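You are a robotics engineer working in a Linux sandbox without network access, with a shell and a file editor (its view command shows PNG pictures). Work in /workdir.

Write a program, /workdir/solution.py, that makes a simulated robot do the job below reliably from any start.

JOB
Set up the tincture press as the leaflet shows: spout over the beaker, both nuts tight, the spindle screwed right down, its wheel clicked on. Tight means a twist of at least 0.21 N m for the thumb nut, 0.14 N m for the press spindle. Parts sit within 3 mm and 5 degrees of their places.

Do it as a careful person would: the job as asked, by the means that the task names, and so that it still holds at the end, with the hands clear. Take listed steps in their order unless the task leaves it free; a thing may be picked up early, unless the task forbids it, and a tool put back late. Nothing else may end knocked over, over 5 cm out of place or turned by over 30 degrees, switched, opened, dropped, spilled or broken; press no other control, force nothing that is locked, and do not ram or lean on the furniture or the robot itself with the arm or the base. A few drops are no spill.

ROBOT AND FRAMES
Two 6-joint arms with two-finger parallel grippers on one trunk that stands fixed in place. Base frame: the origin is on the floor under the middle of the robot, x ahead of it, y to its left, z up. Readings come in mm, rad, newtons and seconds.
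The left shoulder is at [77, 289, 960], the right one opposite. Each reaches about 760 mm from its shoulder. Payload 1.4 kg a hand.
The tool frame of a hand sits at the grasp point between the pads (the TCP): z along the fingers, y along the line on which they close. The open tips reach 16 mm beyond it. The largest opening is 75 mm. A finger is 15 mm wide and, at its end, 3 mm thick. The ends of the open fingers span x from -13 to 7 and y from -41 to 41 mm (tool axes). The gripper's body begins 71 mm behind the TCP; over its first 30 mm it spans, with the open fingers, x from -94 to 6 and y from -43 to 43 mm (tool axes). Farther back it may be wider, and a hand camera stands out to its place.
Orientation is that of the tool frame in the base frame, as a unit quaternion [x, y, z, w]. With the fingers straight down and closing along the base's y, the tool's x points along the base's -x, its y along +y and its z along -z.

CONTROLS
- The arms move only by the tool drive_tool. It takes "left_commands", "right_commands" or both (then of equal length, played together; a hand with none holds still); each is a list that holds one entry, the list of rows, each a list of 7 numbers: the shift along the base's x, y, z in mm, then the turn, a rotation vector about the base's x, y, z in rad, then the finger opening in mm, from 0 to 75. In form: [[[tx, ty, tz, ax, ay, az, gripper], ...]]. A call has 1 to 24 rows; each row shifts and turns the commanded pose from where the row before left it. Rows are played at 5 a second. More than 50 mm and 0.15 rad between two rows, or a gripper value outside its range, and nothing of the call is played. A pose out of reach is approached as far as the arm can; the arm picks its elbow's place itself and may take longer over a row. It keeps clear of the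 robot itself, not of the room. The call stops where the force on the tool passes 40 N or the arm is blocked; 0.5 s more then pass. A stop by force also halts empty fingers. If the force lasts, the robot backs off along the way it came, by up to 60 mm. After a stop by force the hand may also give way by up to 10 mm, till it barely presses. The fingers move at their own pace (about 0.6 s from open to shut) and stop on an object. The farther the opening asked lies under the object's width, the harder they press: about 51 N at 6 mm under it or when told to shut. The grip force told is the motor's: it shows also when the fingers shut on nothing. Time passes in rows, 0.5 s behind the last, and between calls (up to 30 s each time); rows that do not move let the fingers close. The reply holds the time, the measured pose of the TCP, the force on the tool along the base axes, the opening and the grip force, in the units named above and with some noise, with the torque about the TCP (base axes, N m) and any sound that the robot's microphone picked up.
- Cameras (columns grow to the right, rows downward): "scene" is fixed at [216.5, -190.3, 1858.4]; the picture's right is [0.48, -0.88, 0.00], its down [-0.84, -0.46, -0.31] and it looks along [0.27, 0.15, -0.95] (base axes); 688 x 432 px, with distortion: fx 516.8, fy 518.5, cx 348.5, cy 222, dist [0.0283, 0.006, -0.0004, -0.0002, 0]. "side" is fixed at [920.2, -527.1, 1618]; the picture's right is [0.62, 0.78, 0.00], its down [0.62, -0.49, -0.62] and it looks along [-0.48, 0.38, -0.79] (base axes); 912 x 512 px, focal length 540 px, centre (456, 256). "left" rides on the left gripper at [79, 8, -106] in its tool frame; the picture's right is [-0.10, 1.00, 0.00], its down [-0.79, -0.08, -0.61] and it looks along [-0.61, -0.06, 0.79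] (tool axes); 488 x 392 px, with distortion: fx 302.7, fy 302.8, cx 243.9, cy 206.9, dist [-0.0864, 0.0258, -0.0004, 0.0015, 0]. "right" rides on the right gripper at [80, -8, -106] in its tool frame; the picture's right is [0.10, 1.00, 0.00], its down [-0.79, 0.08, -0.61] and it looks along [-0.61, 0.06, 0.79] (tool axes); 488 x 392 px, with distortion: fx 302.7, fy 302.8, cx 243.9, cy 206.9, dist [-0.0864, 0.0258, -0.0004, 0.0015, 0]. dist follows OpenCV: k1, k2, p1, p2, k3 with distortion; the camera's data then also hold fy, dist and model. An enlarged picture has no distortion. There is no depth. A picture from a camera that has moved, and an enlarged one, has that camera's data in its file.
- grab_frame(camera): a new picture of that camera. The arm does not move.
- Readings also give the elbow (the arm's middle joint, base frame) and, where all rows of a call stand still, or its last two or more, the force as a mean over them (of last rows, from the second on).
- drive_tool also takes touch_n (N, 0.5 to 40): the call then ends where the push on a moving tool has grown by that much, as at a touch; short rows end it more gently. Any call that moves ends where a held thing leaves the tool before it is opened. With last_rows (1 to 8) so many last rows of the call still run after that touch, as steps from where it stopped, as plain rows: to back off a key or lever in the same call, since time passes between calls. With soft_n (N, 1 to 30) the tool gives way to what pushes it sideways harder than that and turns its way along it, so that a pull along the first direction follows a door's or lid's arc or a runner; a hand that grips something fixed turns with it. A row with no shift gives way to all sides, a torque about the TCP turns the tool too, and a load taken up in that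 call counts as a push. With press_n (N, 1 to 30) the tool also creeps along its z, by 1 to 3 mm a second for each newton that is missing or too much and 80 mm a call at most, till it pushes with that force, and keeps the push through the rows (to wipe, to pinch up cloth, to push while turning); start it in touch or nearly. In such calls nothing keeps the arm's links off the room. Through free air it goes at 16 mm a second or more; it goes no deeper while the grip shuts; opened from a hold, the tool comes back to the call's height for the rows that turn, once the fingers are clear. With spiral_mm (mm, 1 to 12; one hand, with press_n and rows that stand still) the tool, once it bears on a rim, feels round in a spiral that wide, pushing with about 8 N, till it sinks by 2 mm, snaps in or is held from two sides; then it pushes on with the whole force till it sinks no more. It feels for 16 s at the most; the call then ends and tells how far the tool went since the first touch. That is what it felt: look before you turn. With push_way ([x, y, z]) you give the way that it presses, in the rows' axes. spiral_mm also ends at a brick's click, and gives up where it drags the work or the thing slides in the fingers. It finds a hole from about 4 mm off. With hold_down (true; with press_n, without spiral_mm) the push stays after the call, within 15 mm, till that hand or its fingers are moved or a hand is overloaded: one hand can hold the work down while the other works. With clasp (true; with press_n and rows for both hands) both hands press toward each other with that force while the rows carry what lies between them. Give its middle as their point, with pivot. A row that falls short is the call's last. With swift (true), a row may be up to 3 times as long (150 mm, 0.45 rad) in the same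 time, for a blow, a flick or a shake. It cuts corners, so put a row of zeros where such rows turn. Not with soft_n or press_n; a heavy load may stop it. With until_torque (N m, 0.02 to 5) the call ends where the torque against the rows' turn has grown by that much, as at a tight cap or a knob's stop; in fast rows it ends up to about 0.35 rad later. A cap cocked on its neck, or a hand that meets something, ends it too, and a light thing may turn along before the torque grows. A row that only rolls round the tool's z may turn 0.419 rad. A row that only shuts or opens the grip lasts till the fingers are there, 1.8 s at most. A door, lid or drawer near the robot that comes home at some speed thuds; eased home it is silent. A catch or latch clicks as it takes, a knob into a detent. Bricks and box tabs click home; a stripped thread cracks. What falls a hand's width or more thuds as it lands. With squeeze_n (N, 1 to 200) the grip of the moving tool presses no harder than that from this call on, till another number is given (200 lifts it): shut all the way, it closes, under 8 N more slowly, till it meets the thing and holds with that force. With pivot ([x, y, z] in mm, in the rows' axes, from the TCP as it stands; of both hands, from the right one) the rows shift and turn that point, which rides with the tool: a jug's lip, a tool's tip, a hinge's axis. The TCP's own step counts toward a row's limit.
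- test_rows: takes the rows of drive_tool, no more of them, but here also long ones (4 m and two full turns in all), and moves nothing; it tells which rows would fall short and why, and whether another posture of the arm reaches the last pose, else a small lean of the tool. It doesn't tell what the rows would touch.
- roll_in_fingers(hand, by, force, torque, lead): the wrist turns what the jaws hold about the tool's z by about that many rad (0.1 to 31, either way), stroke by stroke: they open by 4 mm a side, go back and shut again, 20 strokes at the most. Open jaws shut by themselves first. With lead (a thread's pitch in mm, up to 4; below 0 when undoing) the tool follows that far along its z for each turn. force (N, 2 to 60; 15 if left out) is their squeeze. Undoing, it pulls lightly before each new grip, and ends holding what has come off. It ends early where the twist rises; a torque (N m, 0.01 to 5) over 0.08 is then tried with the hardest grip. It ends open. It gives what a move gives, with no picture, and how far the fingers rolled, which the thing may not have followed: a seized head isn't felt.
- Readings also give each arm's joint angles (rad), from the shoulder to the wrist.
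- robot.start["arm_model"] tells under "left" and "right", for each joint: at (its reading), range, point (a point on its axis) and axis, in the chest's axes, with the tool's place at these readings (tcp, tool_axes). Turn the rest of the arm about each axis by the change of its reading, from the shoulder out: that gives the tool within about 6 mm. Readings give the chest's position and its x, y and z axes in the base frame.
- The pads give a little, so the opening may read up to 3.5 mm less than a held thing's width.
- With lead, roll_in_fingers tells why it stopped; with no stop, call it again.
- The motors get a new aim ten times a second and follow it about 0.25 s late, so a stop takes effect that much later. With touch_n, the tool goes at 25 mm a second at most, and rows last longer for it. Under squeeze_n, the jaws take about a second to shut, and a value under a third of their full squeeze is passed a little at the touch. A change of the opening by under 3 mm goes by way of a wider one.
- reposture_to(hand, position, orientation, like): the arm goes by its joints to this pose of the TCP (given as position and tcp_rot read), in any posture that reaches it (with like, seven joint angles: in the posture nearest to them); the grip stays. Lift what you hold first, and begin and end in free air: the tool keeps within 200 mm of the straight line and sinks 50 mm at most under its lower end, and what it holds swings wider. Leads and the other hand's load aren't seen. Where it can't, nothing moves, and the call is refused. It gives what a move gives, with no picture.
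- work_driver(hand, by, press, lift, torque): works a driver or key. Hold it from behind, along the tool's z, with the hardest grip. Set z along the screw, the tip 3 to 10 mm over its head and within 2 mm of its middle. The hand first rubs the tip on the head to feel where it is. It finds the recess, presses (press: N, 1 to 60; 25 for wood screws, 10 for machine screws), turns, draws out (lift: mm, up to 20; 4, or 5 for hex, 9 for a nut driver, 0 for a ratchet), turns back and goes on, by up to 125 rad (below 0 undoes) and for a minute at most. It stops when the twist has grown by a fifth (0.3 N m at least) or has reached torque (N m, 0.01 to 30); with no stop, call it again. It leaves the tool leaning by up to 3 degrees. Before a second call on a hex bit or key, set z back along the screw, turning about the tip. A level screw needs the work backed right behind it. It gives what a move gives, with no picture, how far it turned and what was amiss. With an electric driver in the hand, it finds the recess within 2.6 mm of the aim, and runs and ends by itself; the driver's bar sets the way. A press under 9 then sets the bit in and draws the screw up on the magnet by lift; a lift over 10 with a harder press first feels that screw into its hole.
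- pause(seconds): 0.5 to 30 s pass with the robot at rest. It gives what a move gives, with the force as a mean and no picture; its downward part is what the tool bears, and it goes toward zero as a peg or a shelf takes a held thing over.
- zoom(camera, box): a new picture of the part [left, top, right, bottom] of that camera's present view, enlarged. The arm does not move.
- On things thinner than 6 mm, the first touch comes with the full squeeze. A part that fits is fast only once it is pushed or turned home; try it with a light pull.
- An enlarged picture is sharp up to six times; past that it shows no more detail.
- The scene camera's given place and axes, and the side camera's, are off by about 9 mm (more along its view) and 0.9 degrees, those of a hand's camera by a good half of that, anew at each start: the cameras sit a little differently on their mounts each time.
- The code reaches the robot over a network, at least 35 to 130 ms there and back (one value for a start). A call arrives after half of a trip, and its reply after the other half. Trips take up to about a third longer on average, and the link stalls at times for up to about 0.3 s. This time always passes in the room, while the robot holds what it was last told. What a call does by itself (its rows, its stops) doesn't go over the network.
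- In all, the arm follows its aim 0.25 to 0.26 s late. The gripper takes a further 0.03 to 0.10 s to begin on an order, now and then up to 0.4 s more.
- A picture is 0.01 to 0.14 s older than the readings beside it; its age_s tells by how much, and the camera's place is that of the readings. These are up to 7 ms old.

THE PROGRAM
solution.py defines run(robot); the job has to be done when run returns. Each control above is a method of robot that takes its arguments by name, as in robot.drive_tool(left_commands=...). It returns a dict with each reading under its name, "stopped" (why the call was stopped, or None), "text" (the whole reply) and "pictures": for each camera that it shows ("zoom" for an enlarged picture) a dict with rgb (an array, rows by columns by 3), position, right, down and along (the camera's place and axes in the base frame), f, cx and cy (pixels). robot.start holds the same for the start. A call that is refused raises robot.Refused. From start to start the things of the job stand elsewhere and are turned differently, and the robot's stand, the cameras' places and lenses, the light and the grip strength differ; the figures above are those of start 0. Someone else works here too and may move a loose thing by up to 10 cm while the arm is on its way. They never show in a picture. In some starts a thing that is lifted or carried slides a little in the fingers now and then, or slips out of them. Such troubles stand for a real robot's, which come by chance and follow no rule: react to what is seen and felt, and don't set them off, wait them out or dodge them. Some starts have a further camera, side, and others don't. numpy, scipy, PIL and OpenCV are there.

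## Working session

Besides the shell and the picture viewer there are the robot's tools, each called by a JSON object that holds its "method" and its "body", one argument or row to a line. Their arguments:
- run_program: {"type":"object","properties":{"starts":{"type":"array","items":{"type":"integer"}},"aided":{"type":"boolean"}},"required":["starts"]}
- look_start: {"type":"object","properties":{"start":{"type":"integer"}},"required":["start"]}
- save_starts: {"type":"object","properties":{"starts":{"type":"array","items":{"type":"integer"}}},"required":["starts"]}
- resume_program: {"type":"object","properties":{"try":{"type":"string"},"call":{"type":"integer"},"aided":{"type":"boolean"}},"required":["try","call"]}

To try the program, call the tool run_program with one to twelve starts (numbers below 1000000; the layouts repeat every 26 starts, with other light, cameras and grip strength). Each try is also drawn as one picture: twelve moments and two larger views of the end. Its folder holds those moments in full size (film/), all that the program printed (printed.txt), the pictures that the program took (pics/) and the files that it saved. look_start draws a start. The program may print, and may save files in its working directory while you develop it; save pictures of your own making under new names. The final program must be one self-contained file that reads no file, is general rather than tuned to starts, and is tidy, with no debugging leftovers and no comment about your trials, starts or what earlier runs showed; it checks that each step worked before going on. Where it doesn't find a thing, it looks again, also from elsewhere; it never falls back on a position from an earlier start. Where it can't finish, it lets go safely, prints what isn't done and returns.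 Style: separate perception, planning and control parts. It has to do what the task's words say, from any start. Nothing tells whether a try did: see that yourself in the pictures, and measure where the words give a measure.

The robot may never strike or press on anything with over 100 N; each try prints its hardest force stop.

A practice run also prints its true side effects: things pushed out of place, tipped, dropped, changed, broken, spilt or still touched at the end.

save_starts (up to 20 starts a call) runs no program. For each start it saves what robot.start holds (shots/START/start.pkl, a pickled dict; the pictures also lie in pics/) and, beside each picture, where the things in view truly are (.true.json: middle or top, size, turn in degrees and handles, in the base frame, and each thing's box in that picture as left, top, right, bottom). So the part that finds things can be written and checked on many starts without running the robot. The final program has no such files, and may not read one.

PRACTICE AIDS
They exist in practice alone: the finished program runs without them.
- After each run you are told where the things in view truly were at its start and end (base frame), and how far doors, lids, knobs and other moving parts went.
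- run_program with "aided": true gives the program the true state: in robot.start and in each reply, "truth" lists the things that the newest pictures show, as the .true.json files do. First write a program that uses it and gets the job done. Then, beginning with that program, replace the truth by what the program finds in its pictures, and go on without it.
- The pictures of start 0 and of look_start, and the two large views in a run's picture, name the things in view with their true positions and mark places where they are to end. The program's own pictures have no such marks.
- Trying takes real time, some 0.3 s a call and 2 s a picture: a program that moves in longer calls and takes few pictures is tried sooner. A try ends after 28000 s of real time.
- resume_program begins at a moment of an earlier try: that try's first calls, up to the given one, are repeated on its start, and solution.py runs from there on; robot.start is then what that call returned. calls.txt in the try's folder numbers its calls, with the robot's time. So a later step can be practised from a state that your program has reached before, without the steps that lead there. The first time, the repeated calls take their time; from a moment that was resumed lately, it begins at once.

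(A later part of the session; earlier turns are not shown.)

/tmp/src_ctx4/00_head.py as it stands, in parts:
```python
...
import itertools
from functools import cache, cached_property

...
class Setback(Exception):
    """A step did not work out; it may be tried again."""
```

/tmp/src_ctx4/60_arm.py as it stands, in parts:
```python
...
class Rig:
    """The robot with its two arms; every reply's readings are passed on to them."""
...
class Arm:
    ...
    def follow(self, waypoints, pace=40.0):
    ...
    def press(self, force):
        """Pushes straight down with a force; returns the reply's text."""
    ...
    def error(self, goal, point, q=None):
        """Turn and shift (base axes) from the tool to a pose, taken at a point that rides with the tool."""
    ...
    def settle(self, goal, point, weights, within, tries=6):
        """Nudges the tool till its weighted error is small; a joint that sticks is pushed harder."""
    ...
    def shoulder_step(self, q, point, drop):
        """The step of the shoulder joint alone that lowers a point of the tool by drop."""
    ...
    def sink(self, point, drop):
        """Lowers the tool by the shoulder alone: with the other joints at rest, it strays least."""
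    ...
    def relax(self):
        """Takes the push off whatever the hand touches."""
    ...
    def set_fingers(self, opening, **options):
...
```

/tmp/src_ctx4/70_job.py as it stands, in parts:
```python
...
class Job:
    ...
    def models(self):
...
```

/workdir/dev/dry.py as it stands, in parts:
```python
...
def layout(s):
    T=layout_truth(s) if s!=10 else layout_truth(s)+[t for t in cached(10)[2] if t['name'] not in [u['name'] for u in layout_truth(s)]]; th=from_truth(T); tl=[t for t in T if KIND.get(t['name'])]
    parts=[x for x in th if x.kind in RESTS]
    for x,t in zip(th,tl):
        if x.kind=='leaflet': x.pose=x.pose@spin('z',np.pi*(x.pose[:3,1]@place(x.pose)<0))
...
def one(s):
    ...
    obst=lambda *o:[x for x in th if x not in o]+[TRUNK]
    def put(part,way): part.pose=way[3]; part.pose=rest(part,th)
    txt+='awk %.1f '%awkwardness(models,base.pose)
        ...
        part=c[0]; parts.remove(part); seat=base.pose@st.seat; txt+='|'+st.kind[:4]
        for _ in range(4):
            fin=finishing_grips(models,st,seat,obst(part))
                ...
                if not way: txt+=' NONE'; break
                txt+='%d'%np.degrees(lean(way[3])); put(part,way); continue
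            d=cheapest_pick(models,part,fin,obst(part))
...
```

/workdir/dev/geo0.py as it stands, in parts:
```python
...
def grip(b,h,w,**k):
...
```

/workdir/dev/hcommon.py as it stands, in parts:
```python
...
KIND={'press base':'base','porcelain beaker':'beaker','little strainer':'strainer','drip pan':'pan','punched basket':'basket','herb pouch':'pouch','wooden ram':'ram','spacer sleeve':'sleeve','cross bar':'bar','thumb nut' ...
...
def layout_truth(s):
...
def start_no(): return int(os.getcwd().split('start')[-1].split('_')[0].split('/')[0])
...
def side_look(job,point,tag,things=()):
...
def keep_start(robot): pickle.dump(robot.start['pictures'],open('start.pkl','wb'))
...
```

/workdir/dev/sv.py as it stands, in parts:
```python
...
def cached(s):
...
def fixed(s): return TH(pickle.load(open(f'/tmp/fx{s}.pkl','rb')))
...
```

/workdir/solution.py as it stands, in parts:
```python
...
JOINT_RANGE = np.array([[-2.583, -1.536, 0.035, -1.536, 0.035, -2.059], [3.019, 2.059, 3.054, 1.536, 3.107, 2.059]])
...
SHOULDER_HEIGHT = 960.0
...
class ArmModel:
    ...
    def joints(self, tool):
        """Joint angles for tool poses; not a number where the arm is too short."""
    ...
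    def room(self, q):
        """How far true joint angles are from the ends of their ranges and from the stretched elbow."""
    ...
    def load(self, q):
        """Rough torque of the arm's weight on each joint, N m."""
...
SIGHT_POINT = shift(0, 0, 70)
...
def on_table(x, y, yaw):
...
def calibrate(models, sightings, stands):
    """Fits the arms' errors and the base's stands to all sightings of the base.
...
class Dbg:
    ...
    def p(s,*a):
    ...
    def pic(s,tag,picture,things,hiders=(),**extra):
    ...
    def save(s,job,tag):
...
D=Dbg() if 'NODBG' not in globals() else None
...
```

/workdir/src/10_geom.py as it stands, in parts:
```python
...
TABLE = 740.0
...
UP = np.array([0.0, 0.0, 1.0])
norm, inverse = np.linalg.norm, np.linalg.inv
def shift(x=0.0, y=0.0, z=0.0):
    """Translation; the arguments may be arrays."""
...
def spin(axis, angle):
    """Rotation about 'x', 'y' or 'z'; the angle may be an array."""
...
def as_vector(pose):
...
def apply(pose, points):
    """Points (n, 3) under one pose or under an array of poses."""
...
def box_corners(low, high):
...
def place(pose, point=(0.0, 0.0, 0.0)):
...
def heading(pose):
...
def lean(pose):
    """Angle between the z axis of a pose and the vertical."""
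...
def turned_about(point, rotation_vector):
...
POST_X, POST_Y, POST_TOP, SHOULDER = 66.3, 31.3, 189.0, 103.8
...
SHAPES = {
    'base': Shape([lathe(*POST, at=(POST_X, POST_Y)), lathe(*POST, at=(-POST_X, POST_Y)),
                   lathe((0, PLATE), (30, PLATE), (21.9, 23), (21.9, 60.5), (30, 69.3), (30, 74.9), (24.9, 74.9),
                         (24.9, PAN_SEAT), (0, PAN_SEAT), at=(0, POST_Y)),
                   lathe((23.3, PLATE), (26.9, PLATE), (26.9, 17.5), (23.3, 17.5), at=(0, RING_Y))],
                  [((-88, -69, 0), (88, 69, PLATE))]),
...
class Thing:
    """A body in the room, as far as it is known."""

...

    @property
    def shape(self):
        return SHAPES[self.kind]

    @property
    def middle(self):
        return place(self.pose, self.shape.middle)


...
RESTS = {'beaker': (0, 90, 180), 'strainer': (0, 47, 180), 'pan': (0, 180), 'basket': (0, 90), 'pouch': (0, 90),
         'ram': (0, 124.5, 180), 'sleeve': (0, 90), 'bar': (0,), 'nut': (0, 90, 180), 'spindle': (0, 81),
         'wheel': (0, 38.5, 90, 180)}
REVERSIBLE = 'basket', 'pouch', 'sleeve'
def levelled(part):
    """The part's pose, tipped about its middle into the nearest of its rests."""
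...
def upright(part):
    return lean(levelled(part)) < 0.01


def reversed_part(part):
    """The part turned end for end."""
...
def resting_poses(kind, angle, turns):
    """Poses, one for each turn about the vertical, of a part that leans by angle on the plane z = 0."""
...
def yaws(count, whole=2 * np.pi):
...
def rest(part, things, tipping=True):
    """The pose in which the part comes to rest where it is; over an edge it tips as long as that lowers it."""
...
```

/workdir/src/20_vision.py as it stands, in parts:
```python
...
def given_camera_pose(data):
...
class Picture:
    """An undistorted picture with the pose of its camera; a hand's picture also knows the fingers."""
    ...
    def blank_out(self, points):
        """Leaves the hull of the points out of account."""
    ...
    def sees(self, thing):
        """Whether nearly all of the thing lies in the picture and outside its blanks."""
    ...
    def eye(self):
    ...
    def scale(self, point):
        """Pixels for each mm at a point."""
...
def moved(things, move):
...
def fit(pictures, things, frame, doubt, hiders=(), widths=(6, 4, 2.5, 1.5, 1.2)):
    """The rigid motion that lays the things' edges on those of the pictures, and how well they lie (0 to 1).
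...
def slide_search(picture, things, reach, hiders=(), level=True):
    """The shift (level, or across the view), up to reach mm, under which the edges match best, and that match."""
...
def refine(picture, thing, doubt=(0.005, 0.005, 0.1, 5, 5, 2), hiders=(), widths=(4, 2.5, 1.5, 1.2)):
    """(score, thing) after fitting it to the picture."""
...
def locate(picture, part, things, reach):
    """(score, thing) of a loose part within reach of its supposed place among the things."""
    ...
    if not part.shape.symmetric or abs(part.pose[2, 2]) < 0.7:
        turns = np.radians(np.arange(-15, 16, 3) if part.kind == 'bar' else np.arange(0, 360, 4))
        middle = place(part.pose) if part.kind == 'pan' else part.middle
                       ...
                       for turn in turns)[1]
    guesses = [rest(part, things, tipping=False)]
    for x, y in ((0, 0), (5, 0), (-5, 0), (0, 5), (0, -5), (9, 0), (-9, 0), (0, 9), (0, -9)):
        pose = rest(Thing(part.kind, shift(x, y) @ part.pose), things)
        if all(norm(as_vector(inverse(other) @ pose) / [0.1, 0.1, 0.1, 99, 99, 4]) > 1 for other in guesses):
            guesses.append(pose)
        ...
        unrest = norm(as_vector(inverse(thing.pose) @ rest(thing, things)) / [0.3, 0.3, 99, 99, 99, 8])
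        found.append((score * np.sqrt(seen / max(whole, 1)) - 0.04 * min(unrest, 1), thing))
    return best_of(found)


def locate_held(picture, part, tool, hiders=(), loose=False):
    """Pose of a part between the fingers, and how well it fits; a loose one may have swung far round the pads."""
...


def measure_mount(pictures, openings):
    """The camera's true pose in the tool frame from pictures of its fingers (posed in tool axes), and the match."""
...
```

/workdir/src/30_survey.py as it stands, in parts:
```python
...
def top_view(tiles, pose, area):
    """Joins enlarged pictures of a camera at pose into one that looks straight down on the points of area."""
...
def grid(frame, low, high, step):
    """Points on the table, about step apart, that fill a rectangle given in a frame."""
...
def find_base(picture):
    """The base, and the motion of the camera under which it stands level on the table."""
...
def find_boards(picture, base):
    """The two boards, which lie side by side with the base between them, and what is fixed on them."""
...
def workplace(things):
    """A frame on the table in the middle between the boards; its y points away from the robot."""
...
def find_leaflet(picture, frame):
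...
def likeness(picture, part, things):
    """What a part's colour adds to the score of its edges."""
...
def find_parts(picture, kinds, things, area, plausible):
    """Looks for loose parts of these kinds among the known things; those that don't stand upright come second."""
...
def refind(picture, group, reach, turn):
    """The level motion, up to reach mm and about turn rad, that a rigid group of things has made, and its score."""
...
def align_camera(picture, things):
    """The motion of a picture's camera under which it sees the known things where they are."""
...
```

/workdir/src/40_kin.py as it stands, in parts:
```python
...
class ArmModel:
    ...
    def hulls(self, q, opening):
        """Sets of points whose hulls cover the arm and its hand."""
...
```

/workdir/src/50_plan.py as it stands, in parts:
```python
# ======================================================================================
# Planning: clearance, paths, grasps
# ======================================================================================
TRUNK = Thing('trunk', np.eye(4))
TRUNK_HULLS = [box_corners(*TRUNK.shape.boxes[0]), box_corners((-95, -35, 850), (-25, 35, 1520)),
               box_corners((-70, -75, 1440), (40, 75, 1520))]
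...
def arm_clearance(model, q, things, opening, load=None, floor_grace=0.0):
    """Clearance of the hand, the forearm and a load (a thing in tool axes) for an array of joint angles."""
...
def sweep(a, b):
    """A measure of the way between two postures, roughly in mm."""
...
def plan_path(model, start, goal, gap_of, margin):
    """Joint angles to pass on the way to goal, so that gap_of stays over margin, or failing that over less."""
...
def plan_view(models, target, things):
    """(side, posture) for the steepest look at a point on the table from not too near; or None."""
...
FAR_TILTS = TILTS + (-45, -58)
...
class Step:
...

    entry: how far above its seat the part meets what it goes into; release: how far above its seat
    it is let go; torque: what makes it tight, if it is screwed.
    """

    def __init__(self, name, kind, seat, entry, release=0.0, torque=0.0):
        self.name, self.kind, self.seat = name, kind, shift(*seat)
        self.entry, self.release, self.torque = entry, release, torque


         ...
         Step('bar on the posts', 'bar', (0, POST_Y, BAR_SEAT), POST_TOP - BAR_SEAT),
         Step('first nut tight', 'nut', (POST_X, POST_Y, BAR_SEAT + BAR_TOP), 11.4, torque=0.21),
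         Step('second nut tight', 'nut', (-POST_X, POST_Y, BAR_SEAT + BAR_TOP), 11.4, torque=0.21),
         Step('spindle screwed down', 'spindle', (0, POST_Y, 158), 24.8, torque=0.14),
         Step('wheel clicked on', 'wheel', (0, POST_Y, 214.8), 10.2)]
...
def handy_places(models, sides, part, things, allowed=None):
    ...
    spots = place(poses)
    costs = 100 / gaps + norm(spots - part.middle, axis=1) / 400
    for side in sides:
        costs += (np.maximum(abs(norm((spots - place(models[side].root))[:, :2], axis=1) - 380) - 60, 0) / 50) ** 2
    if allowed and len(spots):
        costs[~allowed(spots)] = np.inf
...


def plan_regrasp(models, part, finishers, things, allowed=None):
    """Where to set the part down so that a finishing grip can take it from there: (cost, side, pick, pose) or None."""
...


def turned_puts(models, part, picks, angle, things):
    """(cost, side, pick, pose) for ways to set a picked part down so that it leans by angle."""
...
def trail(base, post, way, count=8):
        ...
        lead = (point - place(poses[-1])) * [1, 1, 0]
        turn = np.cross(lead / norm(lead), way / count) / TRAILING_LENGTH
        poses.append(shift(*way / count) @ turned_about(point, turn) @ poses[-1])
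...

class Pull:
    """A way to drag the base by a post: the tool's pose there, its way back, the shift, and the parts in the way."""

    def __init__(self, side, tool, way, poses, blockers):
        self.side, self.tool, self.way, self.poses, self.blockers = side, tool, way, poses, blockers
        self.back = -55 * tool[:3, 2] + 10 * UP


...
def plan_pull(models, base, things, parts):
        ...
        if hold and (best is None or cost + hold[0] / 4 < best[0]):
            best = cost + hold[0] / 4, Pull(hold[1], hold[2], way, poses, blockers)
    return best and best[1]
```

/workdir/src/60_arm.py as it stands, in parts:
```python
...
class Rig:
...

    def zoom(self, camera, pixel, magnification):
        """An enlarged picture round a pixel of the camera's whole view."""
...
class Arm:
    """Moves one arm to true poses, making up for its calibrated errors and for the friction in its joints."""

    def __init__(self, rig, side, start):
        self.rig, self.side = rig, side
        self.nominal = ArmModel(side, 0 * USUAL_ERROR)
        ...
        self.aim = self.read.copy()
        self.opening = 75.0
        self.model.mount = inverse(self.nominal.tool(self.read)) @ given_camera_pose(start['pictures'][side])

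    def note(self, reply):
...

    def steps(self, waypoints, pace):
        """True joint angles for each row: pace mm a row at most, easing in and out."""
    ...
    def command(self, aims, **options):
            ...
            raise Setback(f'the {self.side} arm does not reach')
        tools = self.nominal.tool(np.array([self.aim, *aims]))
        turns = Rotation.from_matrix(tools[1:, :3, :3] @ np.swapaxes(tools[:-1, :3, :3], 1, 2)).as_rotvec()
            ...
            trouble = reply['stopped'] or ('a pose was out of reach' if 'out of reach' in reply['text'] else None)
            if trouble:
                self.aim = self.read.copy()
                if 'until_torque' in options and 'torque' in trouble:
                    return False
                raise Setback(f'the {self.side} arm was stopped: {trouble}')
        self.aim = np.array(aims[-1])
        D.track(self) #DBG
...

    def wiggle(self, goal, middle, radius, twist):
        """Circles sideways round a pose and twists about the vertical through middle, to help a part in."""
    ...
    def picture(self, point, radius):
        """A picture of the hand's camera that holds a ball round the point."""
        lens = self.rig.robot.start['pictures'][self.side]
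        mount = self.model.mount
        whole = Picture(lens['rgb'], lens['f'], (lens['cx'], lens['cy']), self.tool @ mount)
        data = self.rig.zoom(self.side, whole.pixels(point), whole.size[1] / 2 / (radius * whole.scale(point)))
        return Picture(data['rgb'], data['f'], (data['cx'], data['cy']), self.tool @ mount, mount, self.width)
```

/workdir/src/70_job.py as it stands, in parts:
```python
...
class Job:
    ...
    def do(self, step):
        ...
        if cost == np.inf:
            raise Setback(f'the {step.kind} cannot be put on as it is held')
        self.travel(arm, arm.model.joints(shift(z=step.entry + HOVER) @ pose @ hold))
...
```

```bash
cd /workdir; python3 - <<'E'
def sub(path, old, new, count=1):
    s=open(path).read(); assert old in s, (path, old); open(path,'w').write(s.replace(old,new,count))
P='src/50_plan.py'
s=open(P).read()
i=s.index('def plan_regrasp'); j=s.index('def turned_puts')
s=s[:i]+'''class Transfer:
    """Taking a part that has the pose start with a pick, and setting it down in the pose end."""

    def __init__(self, cost, side, pick, start, end):
        self.cost, self.side, self.pick, self.start, self.end = cost, side, pick, start, end


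def transfers(models, part, picks, sides, things, allowed=None):
    """Ways to set the part down upright where it is handy for these arms, the likeliest first."""
    tries = 20 if part.shape.symmetric else 120
    for _, (price, pose) in zip(range(tries), handy_places(models, sides, part, things, allowed)):
        cost, side, pick = cheapest_first(
            (cost + best_put(models[side], part.kind, pick.tool, pick.grip.width, pose, 20, things)[0], side, pick)
            for cost, side, pick in picks)[0]
        if cost < np.inf:
            yield Transfer(cost + price, side, pick, part.pose, pose)


def plan_regrasp(models, part, finishers, things, allowed=None, hops=2):
    """The first of up to so many transfers after which a finishing grip can take the part; or None."""
    picks, ways, stages = possible_picks(models, part, FAR_TILTS, things), [], []
    for picker, finisher in itertools.product(models, models):
        own = [entry for entry in picks if entry[1] == picker]
        if own and any(entry[1] == finisher for entry in finishers):
            enough = len(ways) + (2 if part.shape.symmetric else 6)
            for way in transfers(models, part, own, (picker, finisher), things, allowed):
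                second = cheapest_pick(models, Thing(part.kind, way.end), finishers, things)
                (ways if second else stages).append(way)
                way.cost += second[0] if second else 0
                if len(ways) == enough:
                    break
    if not ways and hops > 1:
        stages = sorted(stages, key=lambda way: way.cost)[:12]
        return next((way for way in stages if plan_regrasp(models, Thing(part.kind, way.end), finishers, things,
                                                           allowed, hops - 1)), None)
    return min(ways, key=lambda way: way.cost, default=None)


'''+s[j:]
i=s.index('def turned_puts'); j=s.index('# ======================================================================================\n# Planning: a better place')
s=s[:i]+'''def turning_transfers(models, part, picks, angle, things):
    """Ways to set a part down so that it leans by angle, the cheapest first."""
    ways = []
    poses = resting_poses(part.kind, angle, yaws(24))
    poses = np.concatenate([poses, poses @ spin('z', np.pi)])
    for side, model in models.items():
        for _, (price, spot) in zip(range(3), handy_places(models, [side], part, things)):
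            for cost, _, pick in (entry for entry in picks if entry[1] == side):
                tools = spot @ poses @ pick.grip.tools[0]
                costs = stance_costs(model, tools, things, min(pick.grip.width + RELEASE_SPARE, 75), 20 * UP)
                costs += cost + price + tilt_cost(tools)
                ways += [Transfer(costs[k], side, pick, part.pose, spot @ poses[k])
                         for k in np.flatnonzero(costs < np.inf)]
    return sorted(ways, key=lambda way: way.cost)


def plan_righting(models, part, things, hops=2):
    """A transfer after which a fallen part is more upright, or lies so that it can be made so; or None.

    A squat part may be let go still leaning a little: it falls flat by itself.
    """
    variants = [part, reversed_part(part)] if part.kind in REVERSIBLE else [part]
    picks = [possible_picks(models, variant, ALL_TILTS, things) for variant in variants]
    present = lean(levelled(part))
    leeways = (0, 10, 20) if part.shape.height < 1.5 * part.shape.spread else (0,)

    def ways_to(angle):
        return sorted((way for variant, own in zip(variants, picks)
                       for way in turning_transfers(models, variant, own, angle, things)), key=lambda way: way.cost)

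    for target, leeway in itertools.product(np.radians(RESTS[part.kind]), np.radians(leeways)):
        if target < present - 0.1 and (ways := ways_to(target + leeway)):
            return ways[0]
    tried = []
    for way in ways_to(present) if hops > 1 else ():
        if len(tried) < 14 and all(norm(as_vector(inverse(pose) @ way.end) / ([0.6] * 3 + [90] * 3)) > 1
                                   for pose in tried):
            tried.append(way.end)
            if plan_righting(models, Thing(part.kind, way.end), things, hops - 1):
                return way
    return None


'''+s[j:]
s=s.replace('''    costs = 100 / gaps + norm(spots - part.middle, axis=1) / 400
    for side in sides:
        costs += (np.maximum(abs(norm((spots - place(models[side].root))[:, :2], axis=1) - 380) - 60, 0) / 50) ** 2
''','''    costs = 100 / gaps + norm(spots - part.middle, axis=1) / 400
    for side in sides:
        costs += (np.maximum(abs(norm((spots - place(models[side].root))[:, :2], axis=1) - 380) - 60, 0) / 60) ** 2
''')
open(P,'w').write(s)
sub('src/20_vision.py','''        turns = np.radians(np.arange(-15, 16, 3) if part.kind == 'bar' else np.arange(0, 360, 4))''',
'''        turns = np.radians(np.arange(-16, 17, 4) if part.kind in ('bar', *REVERSIBLE) else np.arange(0, 360, 4))''')
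sub('dev/dry.py','part.pose=way[3];','part.pose=way.end;')
sub('dev/dry.py','lean(way[3])','lean(way.end)')
sub('dev/dry.py','for _ in range(4):','for _ in range(5):')
sub('dev/dry.py','''layout_truth(s)+[t for t in cached(10)[2] if t['name'] not in [u['name'] for u in layout_truth(s)]]''','''layout_truth(s)+[dict(name='basket parts board',centre=[0,0,0],yaw=0,tilt=0)]''')
sub('dev/dry.py','''    parts=[x for x in th if x.kind in RESTS]''','''    parts=[x for x in th if x.kind in RESTS]
    if s==10: th=[x for x in th if x.kind!='board']; tl=[t for t in tl if KIND[t['name']]!='board']; th+=fixed(10); tl+=[dict(tilt=0)]*len(fixed(10))''')
E
export OMP_NUM_THREADS=1 OPENBLAS_NUM_THREADS=1; time python3 dev/dry.py 2>&1 | cut -c1-400
```

```text
1: n=13 awk 0.0 |beak l12 c3|stra l0 c6|pan l0 c4|bask l0 c2|pouc l45 c15|ram l0 c4|slee r-15 c5|slee r-30 c5|bar r-15 c7|nut r-15 c11 s180|nut r-30 c15 s127|spin r-30 c10 s135|whee r24 c5 4s
0: n=13 awk 76.2 pull left [-193.   52.] tilt62 blk ['basket', 'pouch'] -> 1.5 (5s) |beak l12 c4|stra l0 c7|pan l0 c8|bask l0 c2|pouc l-30 c13|ram l12 c5|slee r-15 c5|slee l-15 c5|bar r-30 c19|nut r-15 c12 s165|nut l-30 c16 s165|spin r-30 c12 s112|whee r-30 c5 8s
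2: n=13 awk 23.2 pull right [-87. -50.] tilt62 blk ['sleeve'] -> 0.3 (2s) |beak l-30 c4|stra r0 c7|pan l-29 c11|bask l-30 c6|pouc re r34 c14|ram r0 c4|slee r-15 c5|slee r-30 c5|bar r-15 c11|nut r-15 c11 s180|nut r-15 c11 s172|spin re r-30 c10 s149|whee r-15 c4 7s
3: n=13 awk 6.1 pull left [-20.  35.] tilt62 blk [] -> 0.7 (1s) |beak l-15 c4|stra l12 c7|pan re l0 c6|bask l0 c2|pouc l0 c7|ram l-30 c7|slee l12 c5|slee re r-15 c5|bar r-30 c10|nut l-15 c11 s180|nut r-15 c11 s172|spin r-30 c12 s112|whee r-30 c6 7s
4: n=13 awk 6.2 pull left [-20.  35.] tilt62 blk [] -> 4.3 (1s) pull left [ -0. -40.] tilt62 blk [] -> 1.6 (2s) |beak l-30 c4|stra l12 c8|pan re l-29 c10|bask l-30 c4|pouc re l34 c10|ram l24 c6|slee re r-15 c5|slee re r-15 c5|bar re l-30 c9|nut r-15 c12 s149|nut r-15 c12 s157|spin r-30 c10 s142|whee r24 c6 18s
5: n=13 awk 79.1 pull right [-97. -26.] tilt62 blk ['strainer'] -> 13.4 (3s) pull right [ -0. -40.] tilt62 blk [] -> 9.0 (4s) |beak r0 c2|stra l-30 c8|pan re l0 c6|bask re r-30 c7|pouc re re r-30 c14|ram re r-30 c8|slee r-15 c5|slee re r-30 c5|bar r-15 c8|nut r0 c9 s180|nut r-30 c17 s105|spin r-30 c11 s135|whee r24 c5 19s
7: n=13 awk 61.2 pull right [-200.    0.] tilt62 blk ['strainer'] -> 0.5 (3s) |beak l-30 c6|stra l-30 c8|pan r-30 c11|bask l-30 c4|pouc l34 c11|ram r0 c5|slee r-15 c5|slee r-15 c5|bar r-15 c8|nut r-15 c12 s157|nut r-15 c11 s180|spin re r-15 c11 s127|whee r-15 c4 7s
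6: n=13 awk 0.9 |beak l-15 c3|stra l12 c7|pan re r-29 c18|bask l0 c2|pouc l0 c7|ram l0 c4|slee l-15 c5|slee l-30 c5|bar re l-15 c8|nut l-15 c11 s180|nut l-30 c13 s149|spin re l-30 c10 s149|whee re l-15 c4 14s
9: n=13 awk 14.9 pull left [-52. -30.] tilt62 blk ['beaker'] -> 1.6 (5s) |beak l-30 c4|stra r-30 c8|pan l0 c6|bask l-30 c5|pouc l24 c8|ram r0 c4|slee r24 c7|slee r12 c4|bar r-15 c7|nut r-30 c14 s142|nut r0 c9 s180|spin r-30 c10 s149|whee r-15 c4 9s
8: n=13 awk 6.9 pull right [-42.  42.] tilt62 blk [] -> 0.2 (4s) |beak l0 c2|stra l0 c6|pan l-30 c9|bask l0 c2|pouc l0 c6|ram l0 c5|slee l-15 c5|slee r-30 c5|bar re l-15 c7|nut l-30 c13 s157|nut l-30 c12 s180|spin r-30 c16 s82|whee r-30 c5 12s
10: n=13 awk 0.0 |beak l12 c2|stra l0 c7|pan l0 c6|bask l0 c2|pouc l0 c6|ram l0 c4|slee re l12 c4|slee re l-15 c5|bar l-30 c9|nut l0 c9 s180|nut right10 l-15 c11 s180|spin re l0 c7 s180|whee l-30 c5 8s
11: n=13 awk 21.5 pull left [-87. -50.] tilt62 blk ['strainer'] -> 0.5 (4s) |beak l12 c3|stra l12 c7|pan re l0 c6|bask l45 c6|pouc l34 c10|ram l-30 c6|slee r-15 c5|slee r24 c5|bar re r12 c7|nut r0 c9 s180|nut r-15 c13 s142|spin r-30 c10 s142|whee r-15 c4 19s
12: n=13 awk 0.9 |beak l24 c4|stra r0 c6|pan l0 c14|bask l0 c2|pouc l0 c7|ram l0 c4|slee l-30 c5|slee r-30 c5|bar re re l-15 c7|nut re l-30 c16 s142|nut r-30 c15 s119|spin re l-15 c9 s157|whee r-30 c6 14s
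14: n=13 awk 0.9 |beak l12 c3|stra l0 c7|pan re l0 c4|bask l0 c2|pouc l0 c7|ram l0 c4|slee r-15 c5|slee r-30 c7|bar r-15 c9|nut r0 c9 s180|nut l-30 c14 s149|spin r-30 c10 s142|whee r-15 c5 7s
13: n=13 awk 32.7 pull left [-135.   36.] tilt62 blk ['ram'] -> 0.0 (4s) |beak l0 c3|stra l0 c6|pan l0 c12|bask l0 c2|pouc l0 c6|ram l0 c4|slee r-15 c5|slee right0 r-30 c5|bar r12 c7|nut l0 c9 s180|nut l-30 c13 s165|spin r-30 c10 s135|whee r24 c5 12s
15: n=13 awk 3.1 pull right [ 0. 60.] tilt62 blk [] -> 0.7 (2s) |beak l-15 c3|stra l-30 c8|pan l0 c6|bask l0 c3|pouc l0 c8|ram l0 c4|slee r-30 c5|slee r-30 c5|bar re l12 c7|nut l-30 c13 s149|nut r-15 c14 s180|spin r-30 c11 s127|whee r24 c5 8s
real	1m34.897s
user	2m56.667s
sys	0m0.551s
```

```bash
cd /workdir; python3 - <<'E'
def sub(path, old, new, count=1):
    s=open(path).read(); assert old in s, (path, old); open(path,'w').write(s.replace(old,new,count))
sub('src/10_geom.py','''    return lean(levelled(part)) < 0.01''','''    return lean(part.pose) < 0.6''')
sub('src/60_arm.py','''        self.opening = 75.0
''','''        self.opening = 75.0
        self.load = self.grip = None
''')
sub('src/60_arm.py','''    """Moves one arm to true poses, making up for its calibrated errors and for the friction in its joints."""''',
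'''    """Moves one arm to true poses, making up for its calibrated errors and for the friction in its joints.

    load is the part that the hand holds, posed in tool axes, and grip the way in which it is held.
    """''')
sub('src/60_arm.py','''            if trouble:
                self.aim = self.read.copy()
''','''            if trouble:
                D.p('TROUBLE', D.brief(reply)) #DBG
                self.aim = self.read.copy()
                if 'left the tool' in trouble:
                    self.load = None
''')
sub('src/60_arm.py','''        tools = self.nominal.tool(np.array([self.aim, *aims]))''','''        aims = np.clip(aims, JOINT_RANGE[0] + 0.004, JOINT_RANGE[1] - 0.004)
        tools = self.nominal.tool(np.array([self.aim, *aims]))''')
sub('src/60_arm.py','''    def steps(self, waypoints, pace):''','''    @property
    def held(self):
        """The load, posed in the base frame."""
        return Thing(self.load.kind, self.tool @ self.load.pose)

    def steps(self, waypoints, pace):''')
sub('src/60_arm.py','''    def zoom(self, camera, pixel, magnification):''','''    def lens(self, camera, pose):
        """A camera's whole view from a pose, good for its geometry only."""
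        data = self.robot.start['pictures'][camera]
        return Picture(data['rgb'], data['f'], (data['cx'], data['cy']), pose)

    def zoom(self, camera, pixel, magnification):''')
sub('src/60_arm.py','''        lens = self.rig.robot.start['pictures'][self.side]
        mount = self.model.mount
        whole = Picture(lens['rgb'], lens['f'], (lens['cx'], lens['cy']), self.tool @ mount)
''','''        mount = self.model.mount
        whole = self.rig.lens(self.side, self.tool @ mount)
''')
sub('src/60_arm.py','''    def wiggle(self''','''    def back_off(self):
        """Draws the hand back from what lies between its fingers."""
        for back in (35 * UP, -40 * self.tool[:3, 2], 22 * UP):
            goal = shift(*back) @ self.tool
            if self.model.room(self.model.joints(goal[None]))[0] > 0.02:
                return self.move(goal)

    def wiggle(self''')
sub('src/50_plan.py','''    it is let go; torque: what makes it tight, if it is screwed.
    """

    def __init__(self, name, kind, seat, entry, release=0.0, torque=0.0):
        self.name, self.kind, self.seat = name, kind, shift(*seat)
        self.entry, self.release, self.torque = entry, release, torque
''','''    it is let go; torque and pitch: what makes it tight and its thread, if it is screwed.
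    """

    def __init__(self, name, kind, seat, entry, release=0.0, torque=0.0, pitch=0.0):
        self.name, self.kind, self.seat = name, kind, shift(*seat)
        self.entry, self.release, self.torque, self.pitch = entry, release, torque, pitch
''')
sub('src/50_plan.py','torque=0.21)','torque=0.21, pitch=1.5)',2)
sub('src/50_plan.py','torque=0.14)','torque=0.14, pitch=2.0)')
sub('src/20_vision.py','''    guesses = [rest(part, things, tipping=False)]
''','''    guesses = [rest(part, things, tipping=False)]
    if part.kind == 'nut' and abs(part.pose[2, 2]) > 0.7:
        guesses.append(rest(reversed_part(part), things, tipping=False))
''')
sub('src/20_vision.py','''        found.append((score * np.sqrt(seen / max(whole, 1)) - 0.04 * min(unrest, 1), thing))''',
'''        unlikely = 0.04 * min(unrest, 1) + 0.07 * (thing.pose[2, 2] < -0.7)
        found.append((score * np.sqrt(seen / max(whole, 1)) - unlikely, thing))''')
sub('src/20_vision.py','''def locate_held(''','''def locate_placed(picture, part, hiders, reach=8):
    """(score, thing) of a part that sits on the press, perhaps somewhat askew."""
    slide = slide_search(picture, [part], reach, hiders, level=False)[0]
    found = [refine(picture, Thing(part.kind, move @ part.pose), (0.04, 0.04, 0.06, 1.5, 1.5, 2.5), hiders,
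                    (6, 4, 2.5, 1.5, 1.2)) for move in (np.eye(4), slide)]
    return found[found[1][0] > found[0][0] + 0.03]


def locate_held(''')
E
cat > src/70_room.py <<'E'
# ======================================================================================
# Control: getting about and looking round
# ======================================================================================

PARKED = np.array([-2.2, -0.2, 1.65, 1.4, np.pi / 2, 0.0])
AHEAD = np.array([0.0, -0.2, 1.65, 1.4, np.pi / 2, 0.0])
WHOLE_TABLE = np.array([(x, y, TABLE) for x in (-100, 1050) for y in (-800, 900)])
SEARCH_LOW, SEARCH_HIGH = (-560, -240), (560, 400)
MM = np.array([1e3, 1e3, 1e3, 1, 1, 1]) #DBG


class Room:
    """What is known of the things on the table, and the means to keep that up to date.

    press holds the base and the parts that are in their places; placed is a part that has been let go on
    the press but is not yet known to be right.
    """

    def __init__(self, robot):
        self.rig = Rig(robot)
        self.arms = self.rig.arms
        self.cameras = {name: given_camera_pose(robot.start['pictures'][name])
                        for name in ('scene', 'side') if name in robot.start['pictures']}
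        self.aligned = set()
        self.things, self.press, self.placed = [], [], None
        self.sightings, self.stands, self.false_finds = [], [], []

    @property
    def models(self):
        return {side: arm.model for side, arm in self.arms.items()}

    @property
    def base(self):
        return self.press[0]

    @property
    def loose(self):
        return [thing for thing in self.things if thing.kind in RESTS and thing not in (*self.press, self.placed)]

    def missing(self):
        """The kinds of the parts whose places are not known."""
        return list((Counter(step.kind for step in STEPS) - Counter(thing.kind for thing in self.things)).elements())

    def others(self, *left_out):
        return [thing for thing in self.things if thing not in left_out]

    def obstacles(self, *left_out):
        return self.others(*left_out) + [TRUNK]

    # ---- getting about

    def travel(self, arm, goal, opening=None, margin=22.0):
        """Takes the arm, with what it holds, round all things to the joint angles goal."""
        things = self.obstacles()
        arm.opening = arm.opening if opening is None else opening
        width = arm.width if arm.load else max(arm.opening, arm.width)
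        if not np.isfinite(goal).all() or arm_clearance(arm.model, goal, things, arm.opening) < -3:
            raise Setback(f'the {arm.side} arm has no room where it is to go')
        path = plan_path(arm.model, arm.q, goal, lambda q: arm_clearance(arm.model, q, things, width, arm.load), margin)
        arm.follow(path, 32.0 if arm.load else 45.0)

    def swing(self, arm, posture=PARKED):
        """Brings the arm to a resting posture; parked, it is out of the other's way and out of the cameras' views."""
        for last_try in (False, False, True):
            try:
                if abs(arm.q - posture).max() > 0.2:
                    self.travel(arm, posture, margin=35.0)
                return
            except Setback:
                if last_try:
                    raise
                arm.back_off()

    def use(self, side):
        self.swing(self.arms['left' if side == 'right' else 'right'])
        return self.arms[side]

    # ---- looking round

    def look(self, camera, pose, area):
        """A view from above on the points of area, joined from enlarged pictures, with the robot left blank."""
        whole = self.rig.lens(camera, pose)
        pixels = whole.pixels(area)
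        low, high = np.clip([pixels.min(0) - 10, pixels.max(0) + 10], 0, whole.size)
        counts = np.ceil((high - low + 1) / whole.size * 0.9 * TOP_VIEW_SCALE / whole.scale(area.mean(0))).astype(int)
        magnification = 0.93 * (whole.size * counts / (high - low + 1)).min()
        tiles = [self.rig.zoom(camera, low + (high - low) * (np.array(tile) + 0.5) / counts, magnification)
                 for tile in np.ndindex(*counts)]
        picture = top_view(tiles, pose, area)
        for hull in TRUNK_HULLS + [hull for arm in self.arms.values() for hull in arm.model.hulls(arm.q, arm.width)]:
            picture.blank_out(hull)
        return picture

    def fixed_views(self, area):
        """(camera, picture) for the fixed cameras, with the arms first aside and then ahead."""
        for posture, camera in itertools.product((PARKED, AHEAD), self.cameras):
            for arm in self.arms.values():
                self.swing(arm, posture)
            yield camera, self.look(camera, self.cameras[camera], area)

    def views(self):
        """(picture, part of the table) for views of the workplace from ever other places, at last from the hands."""
        frame = workplace(self.things)
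        corners = apply(frame, box_corners((*SEARCH_LOW, 0), (*SEARCH_HIGH, 70)))
        for camera, picture in self.fixed_views(corners):
            if camera not in self.aligned:
                self.move_camera(camera, picture, align_camera(picture, self.others(*self.loose)))
            yield picture, (frame, SEARCH_LOW, SEARCH_HIGH)
        for spot in grid(np.eye(4), SEARCH_LOW, SEARCH_HIGH, 300):
            view = plan_view(self.models, place(frame, spot), self.obstacles())
            if view:
                arm, low, high = self.use(view[0]), spot[:2] - 180, spot[:2] + 180
                self.travel(arm, view[1], 75, margin=40)
                corners = apply(frame, box_corners((*low, 0), (*high, 0)))
                yield self.look(arm.side, arm.tool @ arm.model.mount, corners), (frame, low, high)

    def move_camera(self, camera, picture, move):
        D.p('camera', camera, as_vector(inverse(picture.pose) @ move @ picture.pose) * MM) #DBG
        picture.move_camera(move)
        self.cameras[camera] = move @ self.cameras[camera]
        self.aligned.add(camera)

    def plausible(self, part):
        """Whether a find is within reach, and has not twice turned out to be nothing."""
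        reach = min(norm((part.middle - place(model.root))[:2]) for model in self.models.values())
        return reach < 780 and sum(other.kind == part.kind and norm(other.middle - part.middle) < 15
                                   for other in self.false_finds) < 2

    def add_parts(self, picture, area):
        found = find_parts(picture, self.missing(), self.things, area, self.plausible)
        D.found(self, picture, found) #DBG
        self.things += found

    def survey(self):
        """The first look: finds the base, the boards, the leaflet and such parts as are in sight."""
        for camera, picture in self.fixed_views(WHOLE_TABLE):
            try:
                base, move = find_base(picture)
                self.move_camera(camera, picture, move)
                fixed = find_boards(picture, base)
            except Setback:
                self.aligned.clear()
                continue
            frame = workplace(fixed)
            self.things, self.press = [base, *fixed, find_leaflet(picture, frame)[1]], [base]
            return self.add_parts(picture, (frame, SEARCH_LOW, SEARCH_HIGH))
        raise Setback('the base and the boards are not in sight')

    def search(self, press_moved=False):
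        """Checks that the known things are still there, and looks for the missing parts till all are found."""
        for count, (picture, area) in enumerate(self.views()):
            if count == 0:
                self.check_parts(picture)
                self.check_press(picture, press_moved)
            if self.missing():
                self.add_parts(picture, area)
            if not self.missing():
                return
        self.false_finds.clear()

    def check_parts(self, picture):
        for part in self.loose:
            if picture.sees(part) and not self.perched(part):
                score, thing = locate(picture, part, self.others(part), 10)
                score += likeness(picture, thing, self.things)
                D.p('check', part.kind, score, thing.middle - part.middle) #DBG
                if score < 0.33:
                    self.things.remove(part)

    def check_press(self, picture, press_moved):
        """If the press has moved, it is measured anew by both hands."""
        group = self.press + [self.placed] * bool(self.placed)
        move, score = refind(picture, self.press, 130, 0.8)
        change = as_vector(inverse(self.base.pose) @ move @ self.base.pose)
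        D.p('check press', score, change * MM, D.pic('press', picture.halved, moved(group, move))) #DBG
        if score > 0.3 and (press_moved or norm(change[3:]) > 8 or abs(change[2]) > 0.05):
            self.shift_press(move)
            self.add_stand()
            for side in self.arms:
                self.sight_base_from_views(side, 2)

    def perched(self, part):
        """Whether a part lies on the press and not on the table."""
        return part.middle[2] - place(rest(part, self.things), part.shape.middle)[2] > 9

    # ---- calibration

    def add_stand(self):
        self.stands.append((*place(self.base.pose)[:2], heading(self.base.pose)))

    def shift_press(self, move):
        for thing in self.press + [self.placed] * bool(self.placed):
            thing.pose = move @ thing.pose

    def calibrate_mount(self, arm):
        """Measures where the hand's camera sits, from pictures of the fingers; tells whether that worked."""
        pictures, openings = [], []
        for opening in (30, 75):
            arm.set_fingers(opening)
            picture = arm.picture(place(arm.tool), 45)
            picture.pose, picture.mount = arm.model.mount, None
            pictures.append(picture)
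            openings.append(arm.width)
        mount, score = measure_mount(pictures, openings)
        D.p('mount', arm.side, score, as_vector(inverse(arm.model.mount) @ mount) * MM) #DBG
        if score > 0.45:
            arm.model.mount = mount
        return score > 0.45

    def sight_base(self, arm):
        """Measures the base with the hand's camera and calibrates anew; tells whether the base was found."""
        reach = (70, 40, 25)[min(2, sum(sighting[0] == arm.side for sighting in self.sightings))]
        picture = arm.picture(place(self.base.pose @ SIGHT_POINT), 110 + reach)
        hiders = self.others(*self.press)
        found = moved(self.press, slide_search(picture, self.press, reach, hiders)[0])
        move, score = fit([picture], found, found[0].pose @ SIGHT_POINT, [0.1] * 3 + [20] * 3, hiders,
                          (8, 6, 6, 4, 4, 2.5, 1.5, 1.2))
        D.p('sight', arm.side, score, as_vector(inverse(self.base.pose) @ move @ found[0].pose) * MM, D.pic('sight', picture, moved(found, move), hiders)) #DBG
        if score < 0.3:
            return False
        seen = inverse(picture.pose) @ move @ found[0].pose
        self.sightings.append((arm.side, len(self.stands) - 1, arm.read, arm.torques, arm.slack, seen))
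        models, stands = calibrate(self.models, self.sightings, self.stands)
        for side, model in models.items():
            self.arms[side].model = model
        self.shift_press(on_table(*stands[-1]) @ inverse(self.base.pose))
        return True

    def sight_base_from_views(self, side, count):
        """Looks at the base from so many places, and from spare ones where that fails; returns how often it worked."""
        arm, seen = self.use(side), 0
        views = plan_base_views(arm.model, self.base.pose, self.obstacles(), count + 4)
        views, spares = views[:count], views[count:]
        while views:
            view = views.pop(int(sweep(np.array(views), arm.q).argmin()))
            with suppress(Setback):
                self.travel(arm, view, 75, margin=40)
                seen += self.sight_base(arm)
            if spares and seen + len(views) < count:
                views.append(spares.pop(0))
        return seen

    def calibrate_arms(self):
        """Calibrates both arms on the base, and carries the correction of its place over to all that was seen."""
        self.add_stand()
        supposed = self.base.pose
        for side, arm in self.arms.items():
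            for posture in (arm.q, AHEAD, PARKED):
                self.swing(arm, posture)
                if self.calibrate_mount(arm):
                    break
            if self.sight_base_from_views(side, 7) < 4:
                raise Setback(f'the {side} camera does not find the base')
            D.p('cal', side, np.round(arm.model.error * np.r_[[1e3] * 18, MM, MM, 1, 1, 1], 1).tolist(), place(self.base.pose), np.degrees(heading(self.base.pose))) #DBG
        move = self.base.pose @ inverse(supposed)
        for thing in self.others(self.base):
            thing.pose = move @ thing.pose
        for camera in self.aligned:
            self.cameras[camera] = move @ self.cameras[camera]


E
cat > src/80_skills.py <<'E'
# ======================================================================================
# Control: the skills
# ======================================================================================

SQUEEZE = {'beaker': 25, 'strainer': 18, 'pan': 45, 'basket': 25, 'pouch': 20, 'ram': 30, 'sleeve': 30, 'bar': 50,
           'nut': 45, 'spindle': 45, 'wheel': 40}


def sits(kind, off, slack=1.0):
    """Whether a part with this turn and shift from its place is in it."""
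    turn = norm(off[:2]) if SHAPES[kind].symmetric else norm(off[:3])
    slack *= 2.0 if kind == 'pouch' else 1.0
    return turn < 0.07 * slack and norm(off[3:5]) < 2.3 * slack and off[5] < 2.0 * slack


class Skills(Room):
    """Taking, putting, screwing and dragging, each guided by the hand's camera."""

    # ---- taking

    def inspect(self, arm, part):
        """Measures a loose part from close by; one that is not there is forgotten."""
        picture = arm.picture(part.middle, part.shape.radius + 30)
        if self.perched(part):
            score, thing = locate_placed(picture, part, self.press)
        else:
            score, thing = locate(picture, part, self.others(part), 24)
        D.p('inspect', part.kind, score, 'shift', thing.middle - part.middle, 'at', thing.middle, 'lean', np.degrees(lean(thing.pose)), D.true(thing), D.pic(part.kind, picture, [thing], self.others(part))) #DBG
        if score < 0.27:
            self.things.remove(part)
            self.false_finds.append(part)
            raise Setback(f'the {part.kind} is not where it was')
        part.pose = thing.pose

    def take(self, side, part, pick):
        arm, things = self.use(side), self.obstacles(part)
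        D.p('take', part.kind, side, 'cost', pick.cost, 'tilt', np.degrees(np.arctan2(pick.grip.tools[0, 2, 0], -pick.grip.tools[0, 2, 2])), 'open', pick.opening, 'back', pick.back) #DBG
        for _ in range(3):
            self.travel(arm, arm.model.joints(shift(*pick.back) @ part.pose @ pick.tool), pick.opening)
            self.inspect(arm, part)
            pick = best_pick(arm.model, part, pick.grip, things, arm.tool)
            if pick is None:
                raise Setback(f'the {part.kind} cannot be taken as planned')
            tool = part.pose @ pick.tool
            if norm(arm.error(shift(*pick.back) @ tool, (0, 0, 0)) * [100, 100, 100, 1, 1, 1]) < 25:
                break
        arm.opening = pick.opening
        arm.follow(arm.model.joints(np.array([shift(*pick.back * share) @ tool for share in (0.9, 0.6, 0.3, 0)])), 14.0)
        pose, score = locate_held(self.close_up(arm, part), part, arm.tool, self.press[1:])
        D.p('between', score, as_vector(inverse(part.pose) @ pose) * MM) #DBG
        if score < 0.2:
            raise Setback(f'the {part.kind} is not between the fingers')
        part.pose = pose
        arm.settle(pose @ pick.tool, (0, 0, 10), np.array([20, 20, 20, 0.8, 0.8, 0.8]), 1.0)
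        held = inverse(arm.tool) @ pose
        arm.set_fingers(0, squeeze_n=SQUEEZE[part.kind])
        D.p('width', arm.width, pick.grip.width) #DBG
        if abs(arm.width + 1 - pick.grip.width) > 5:
            arm.set_fingers(pick.opening)
            raise Setback(f'the fingers missed the {part.kind}')
        self.things.remove(part)
        arm.load, arm.grip = Thing(part.kind, shift(y=-place(held @ pick.tool)[1]) @ held), pick.grip
        arm.move(shift(*pick.back * 0.7) @ arm.tool)
        self.check_load(arm, self.close_up(arm, arm.held), loose=pick.grip.cost > 6)
        return arm

    @staticmethod
    def close_up(arm, part):
        return arm.picture(part.middle, max(part.shape.radius + 12, 42))

    def check_load(self, arm, picture, loose=False):
        """Measures how the held part lies in the fingers."""
        pose, score = locate_held(picture, arm.held, arm.tool, self.press[1:], loose)
        if score < 0.3 and not loose:
            return self.check_load(arm, picture, loose=True)
        D.p('load', score, as_vector(shift(z=-8) @ inverse(arm.tool) @ pose @ inverse(arm.load.pose) @ shift(z=8)) * MM, 'w', arm.width, D.pic('load', picture, [Thing(arm.load.kind, pose)], self.press[1:])) #DBG
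        if arm.width < arm.grip.width - 8 or (score < 0.2 and arm.grip.width < 8):
            kind, arm.load = arm.load.kind, None
            raise Setback(f'the {kind} is no longer held')
        arm.load.pose = inverse(arm.tool) @ pose

    # ---- putting

    def let_go(self, arm, pose):
        """Opens the fingers and draws the hand back; returns the part, which now has this pose."""
        part = Thing(arm.load.kind, pose)
        arm.relax()
        arm.set_fingers(arm.grip.width + RELEASE_SPARE)
        arm.load = None
        self.things.append(part)
        return part

    def set_down(self, arm, pose):
        """Puts the load on the table."""
        kind, hold = arm.load.kind, inverse(arm.load.pose)
        cost, pose = best_put(arm.model, kind, hold, arm.grip.width, pose, 18, self.obstacles(), False)
        if cost == np.inf:
            raise Setback(f'the {kind} cannot be put down as it is held')
        self.travel(arm, arm.model.joints(shift(z=18) @ pose @ hold))
        self.check_load(arm, self.close_up(arm, arm.held))
        arm.move(shift(z=-3) @ pose @ inverse(arm.load.pose), 6.0)
        D.p('down', arm.held.middle, as_vector(inverse(pose) @ arm.held.pose) * MM) #DBG
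        self.let_go(arm, rest(arm.held, self.things, tipping=False))
        arm.back_off()

    def transfer(self, part, way):
        D.p('transfer', part.kind, 'to', place(way.end), 'lean', np.degrees(lean(way.end))) #DBG
        part.pose = way.start
        self.set_down(self.take(way.side, part, way.pick), way.end)

    def clear_away(self, part, allowed):
        """Moves a part to one of the allowed spots."""
        takers = cheapest_first((grip.cost + tilt_cost(grip.tools[0]), side, grip)
                                for side in self.arms for grip in grips(part.kind))
        way = (plan_regrasp(self.models, part, takers, self.obstacles(part), allowed)
               or not upright(part) and plan_righting(self.models, part, self.obstacles(part)))
        if not way:
            raise Setback(f'the {part.kind} cannot be moved out of the way')
        self.transfer(part, way)

    # ---- fitting

    def sight_press(self, arm, pictures, pose, hiders):
        """Where a pose on the press lies for this arm, going by its pictures (the last one a wide one)."""
        move = slide_search(pictures[-1], self.press, 12, hiders, level=False)[0]
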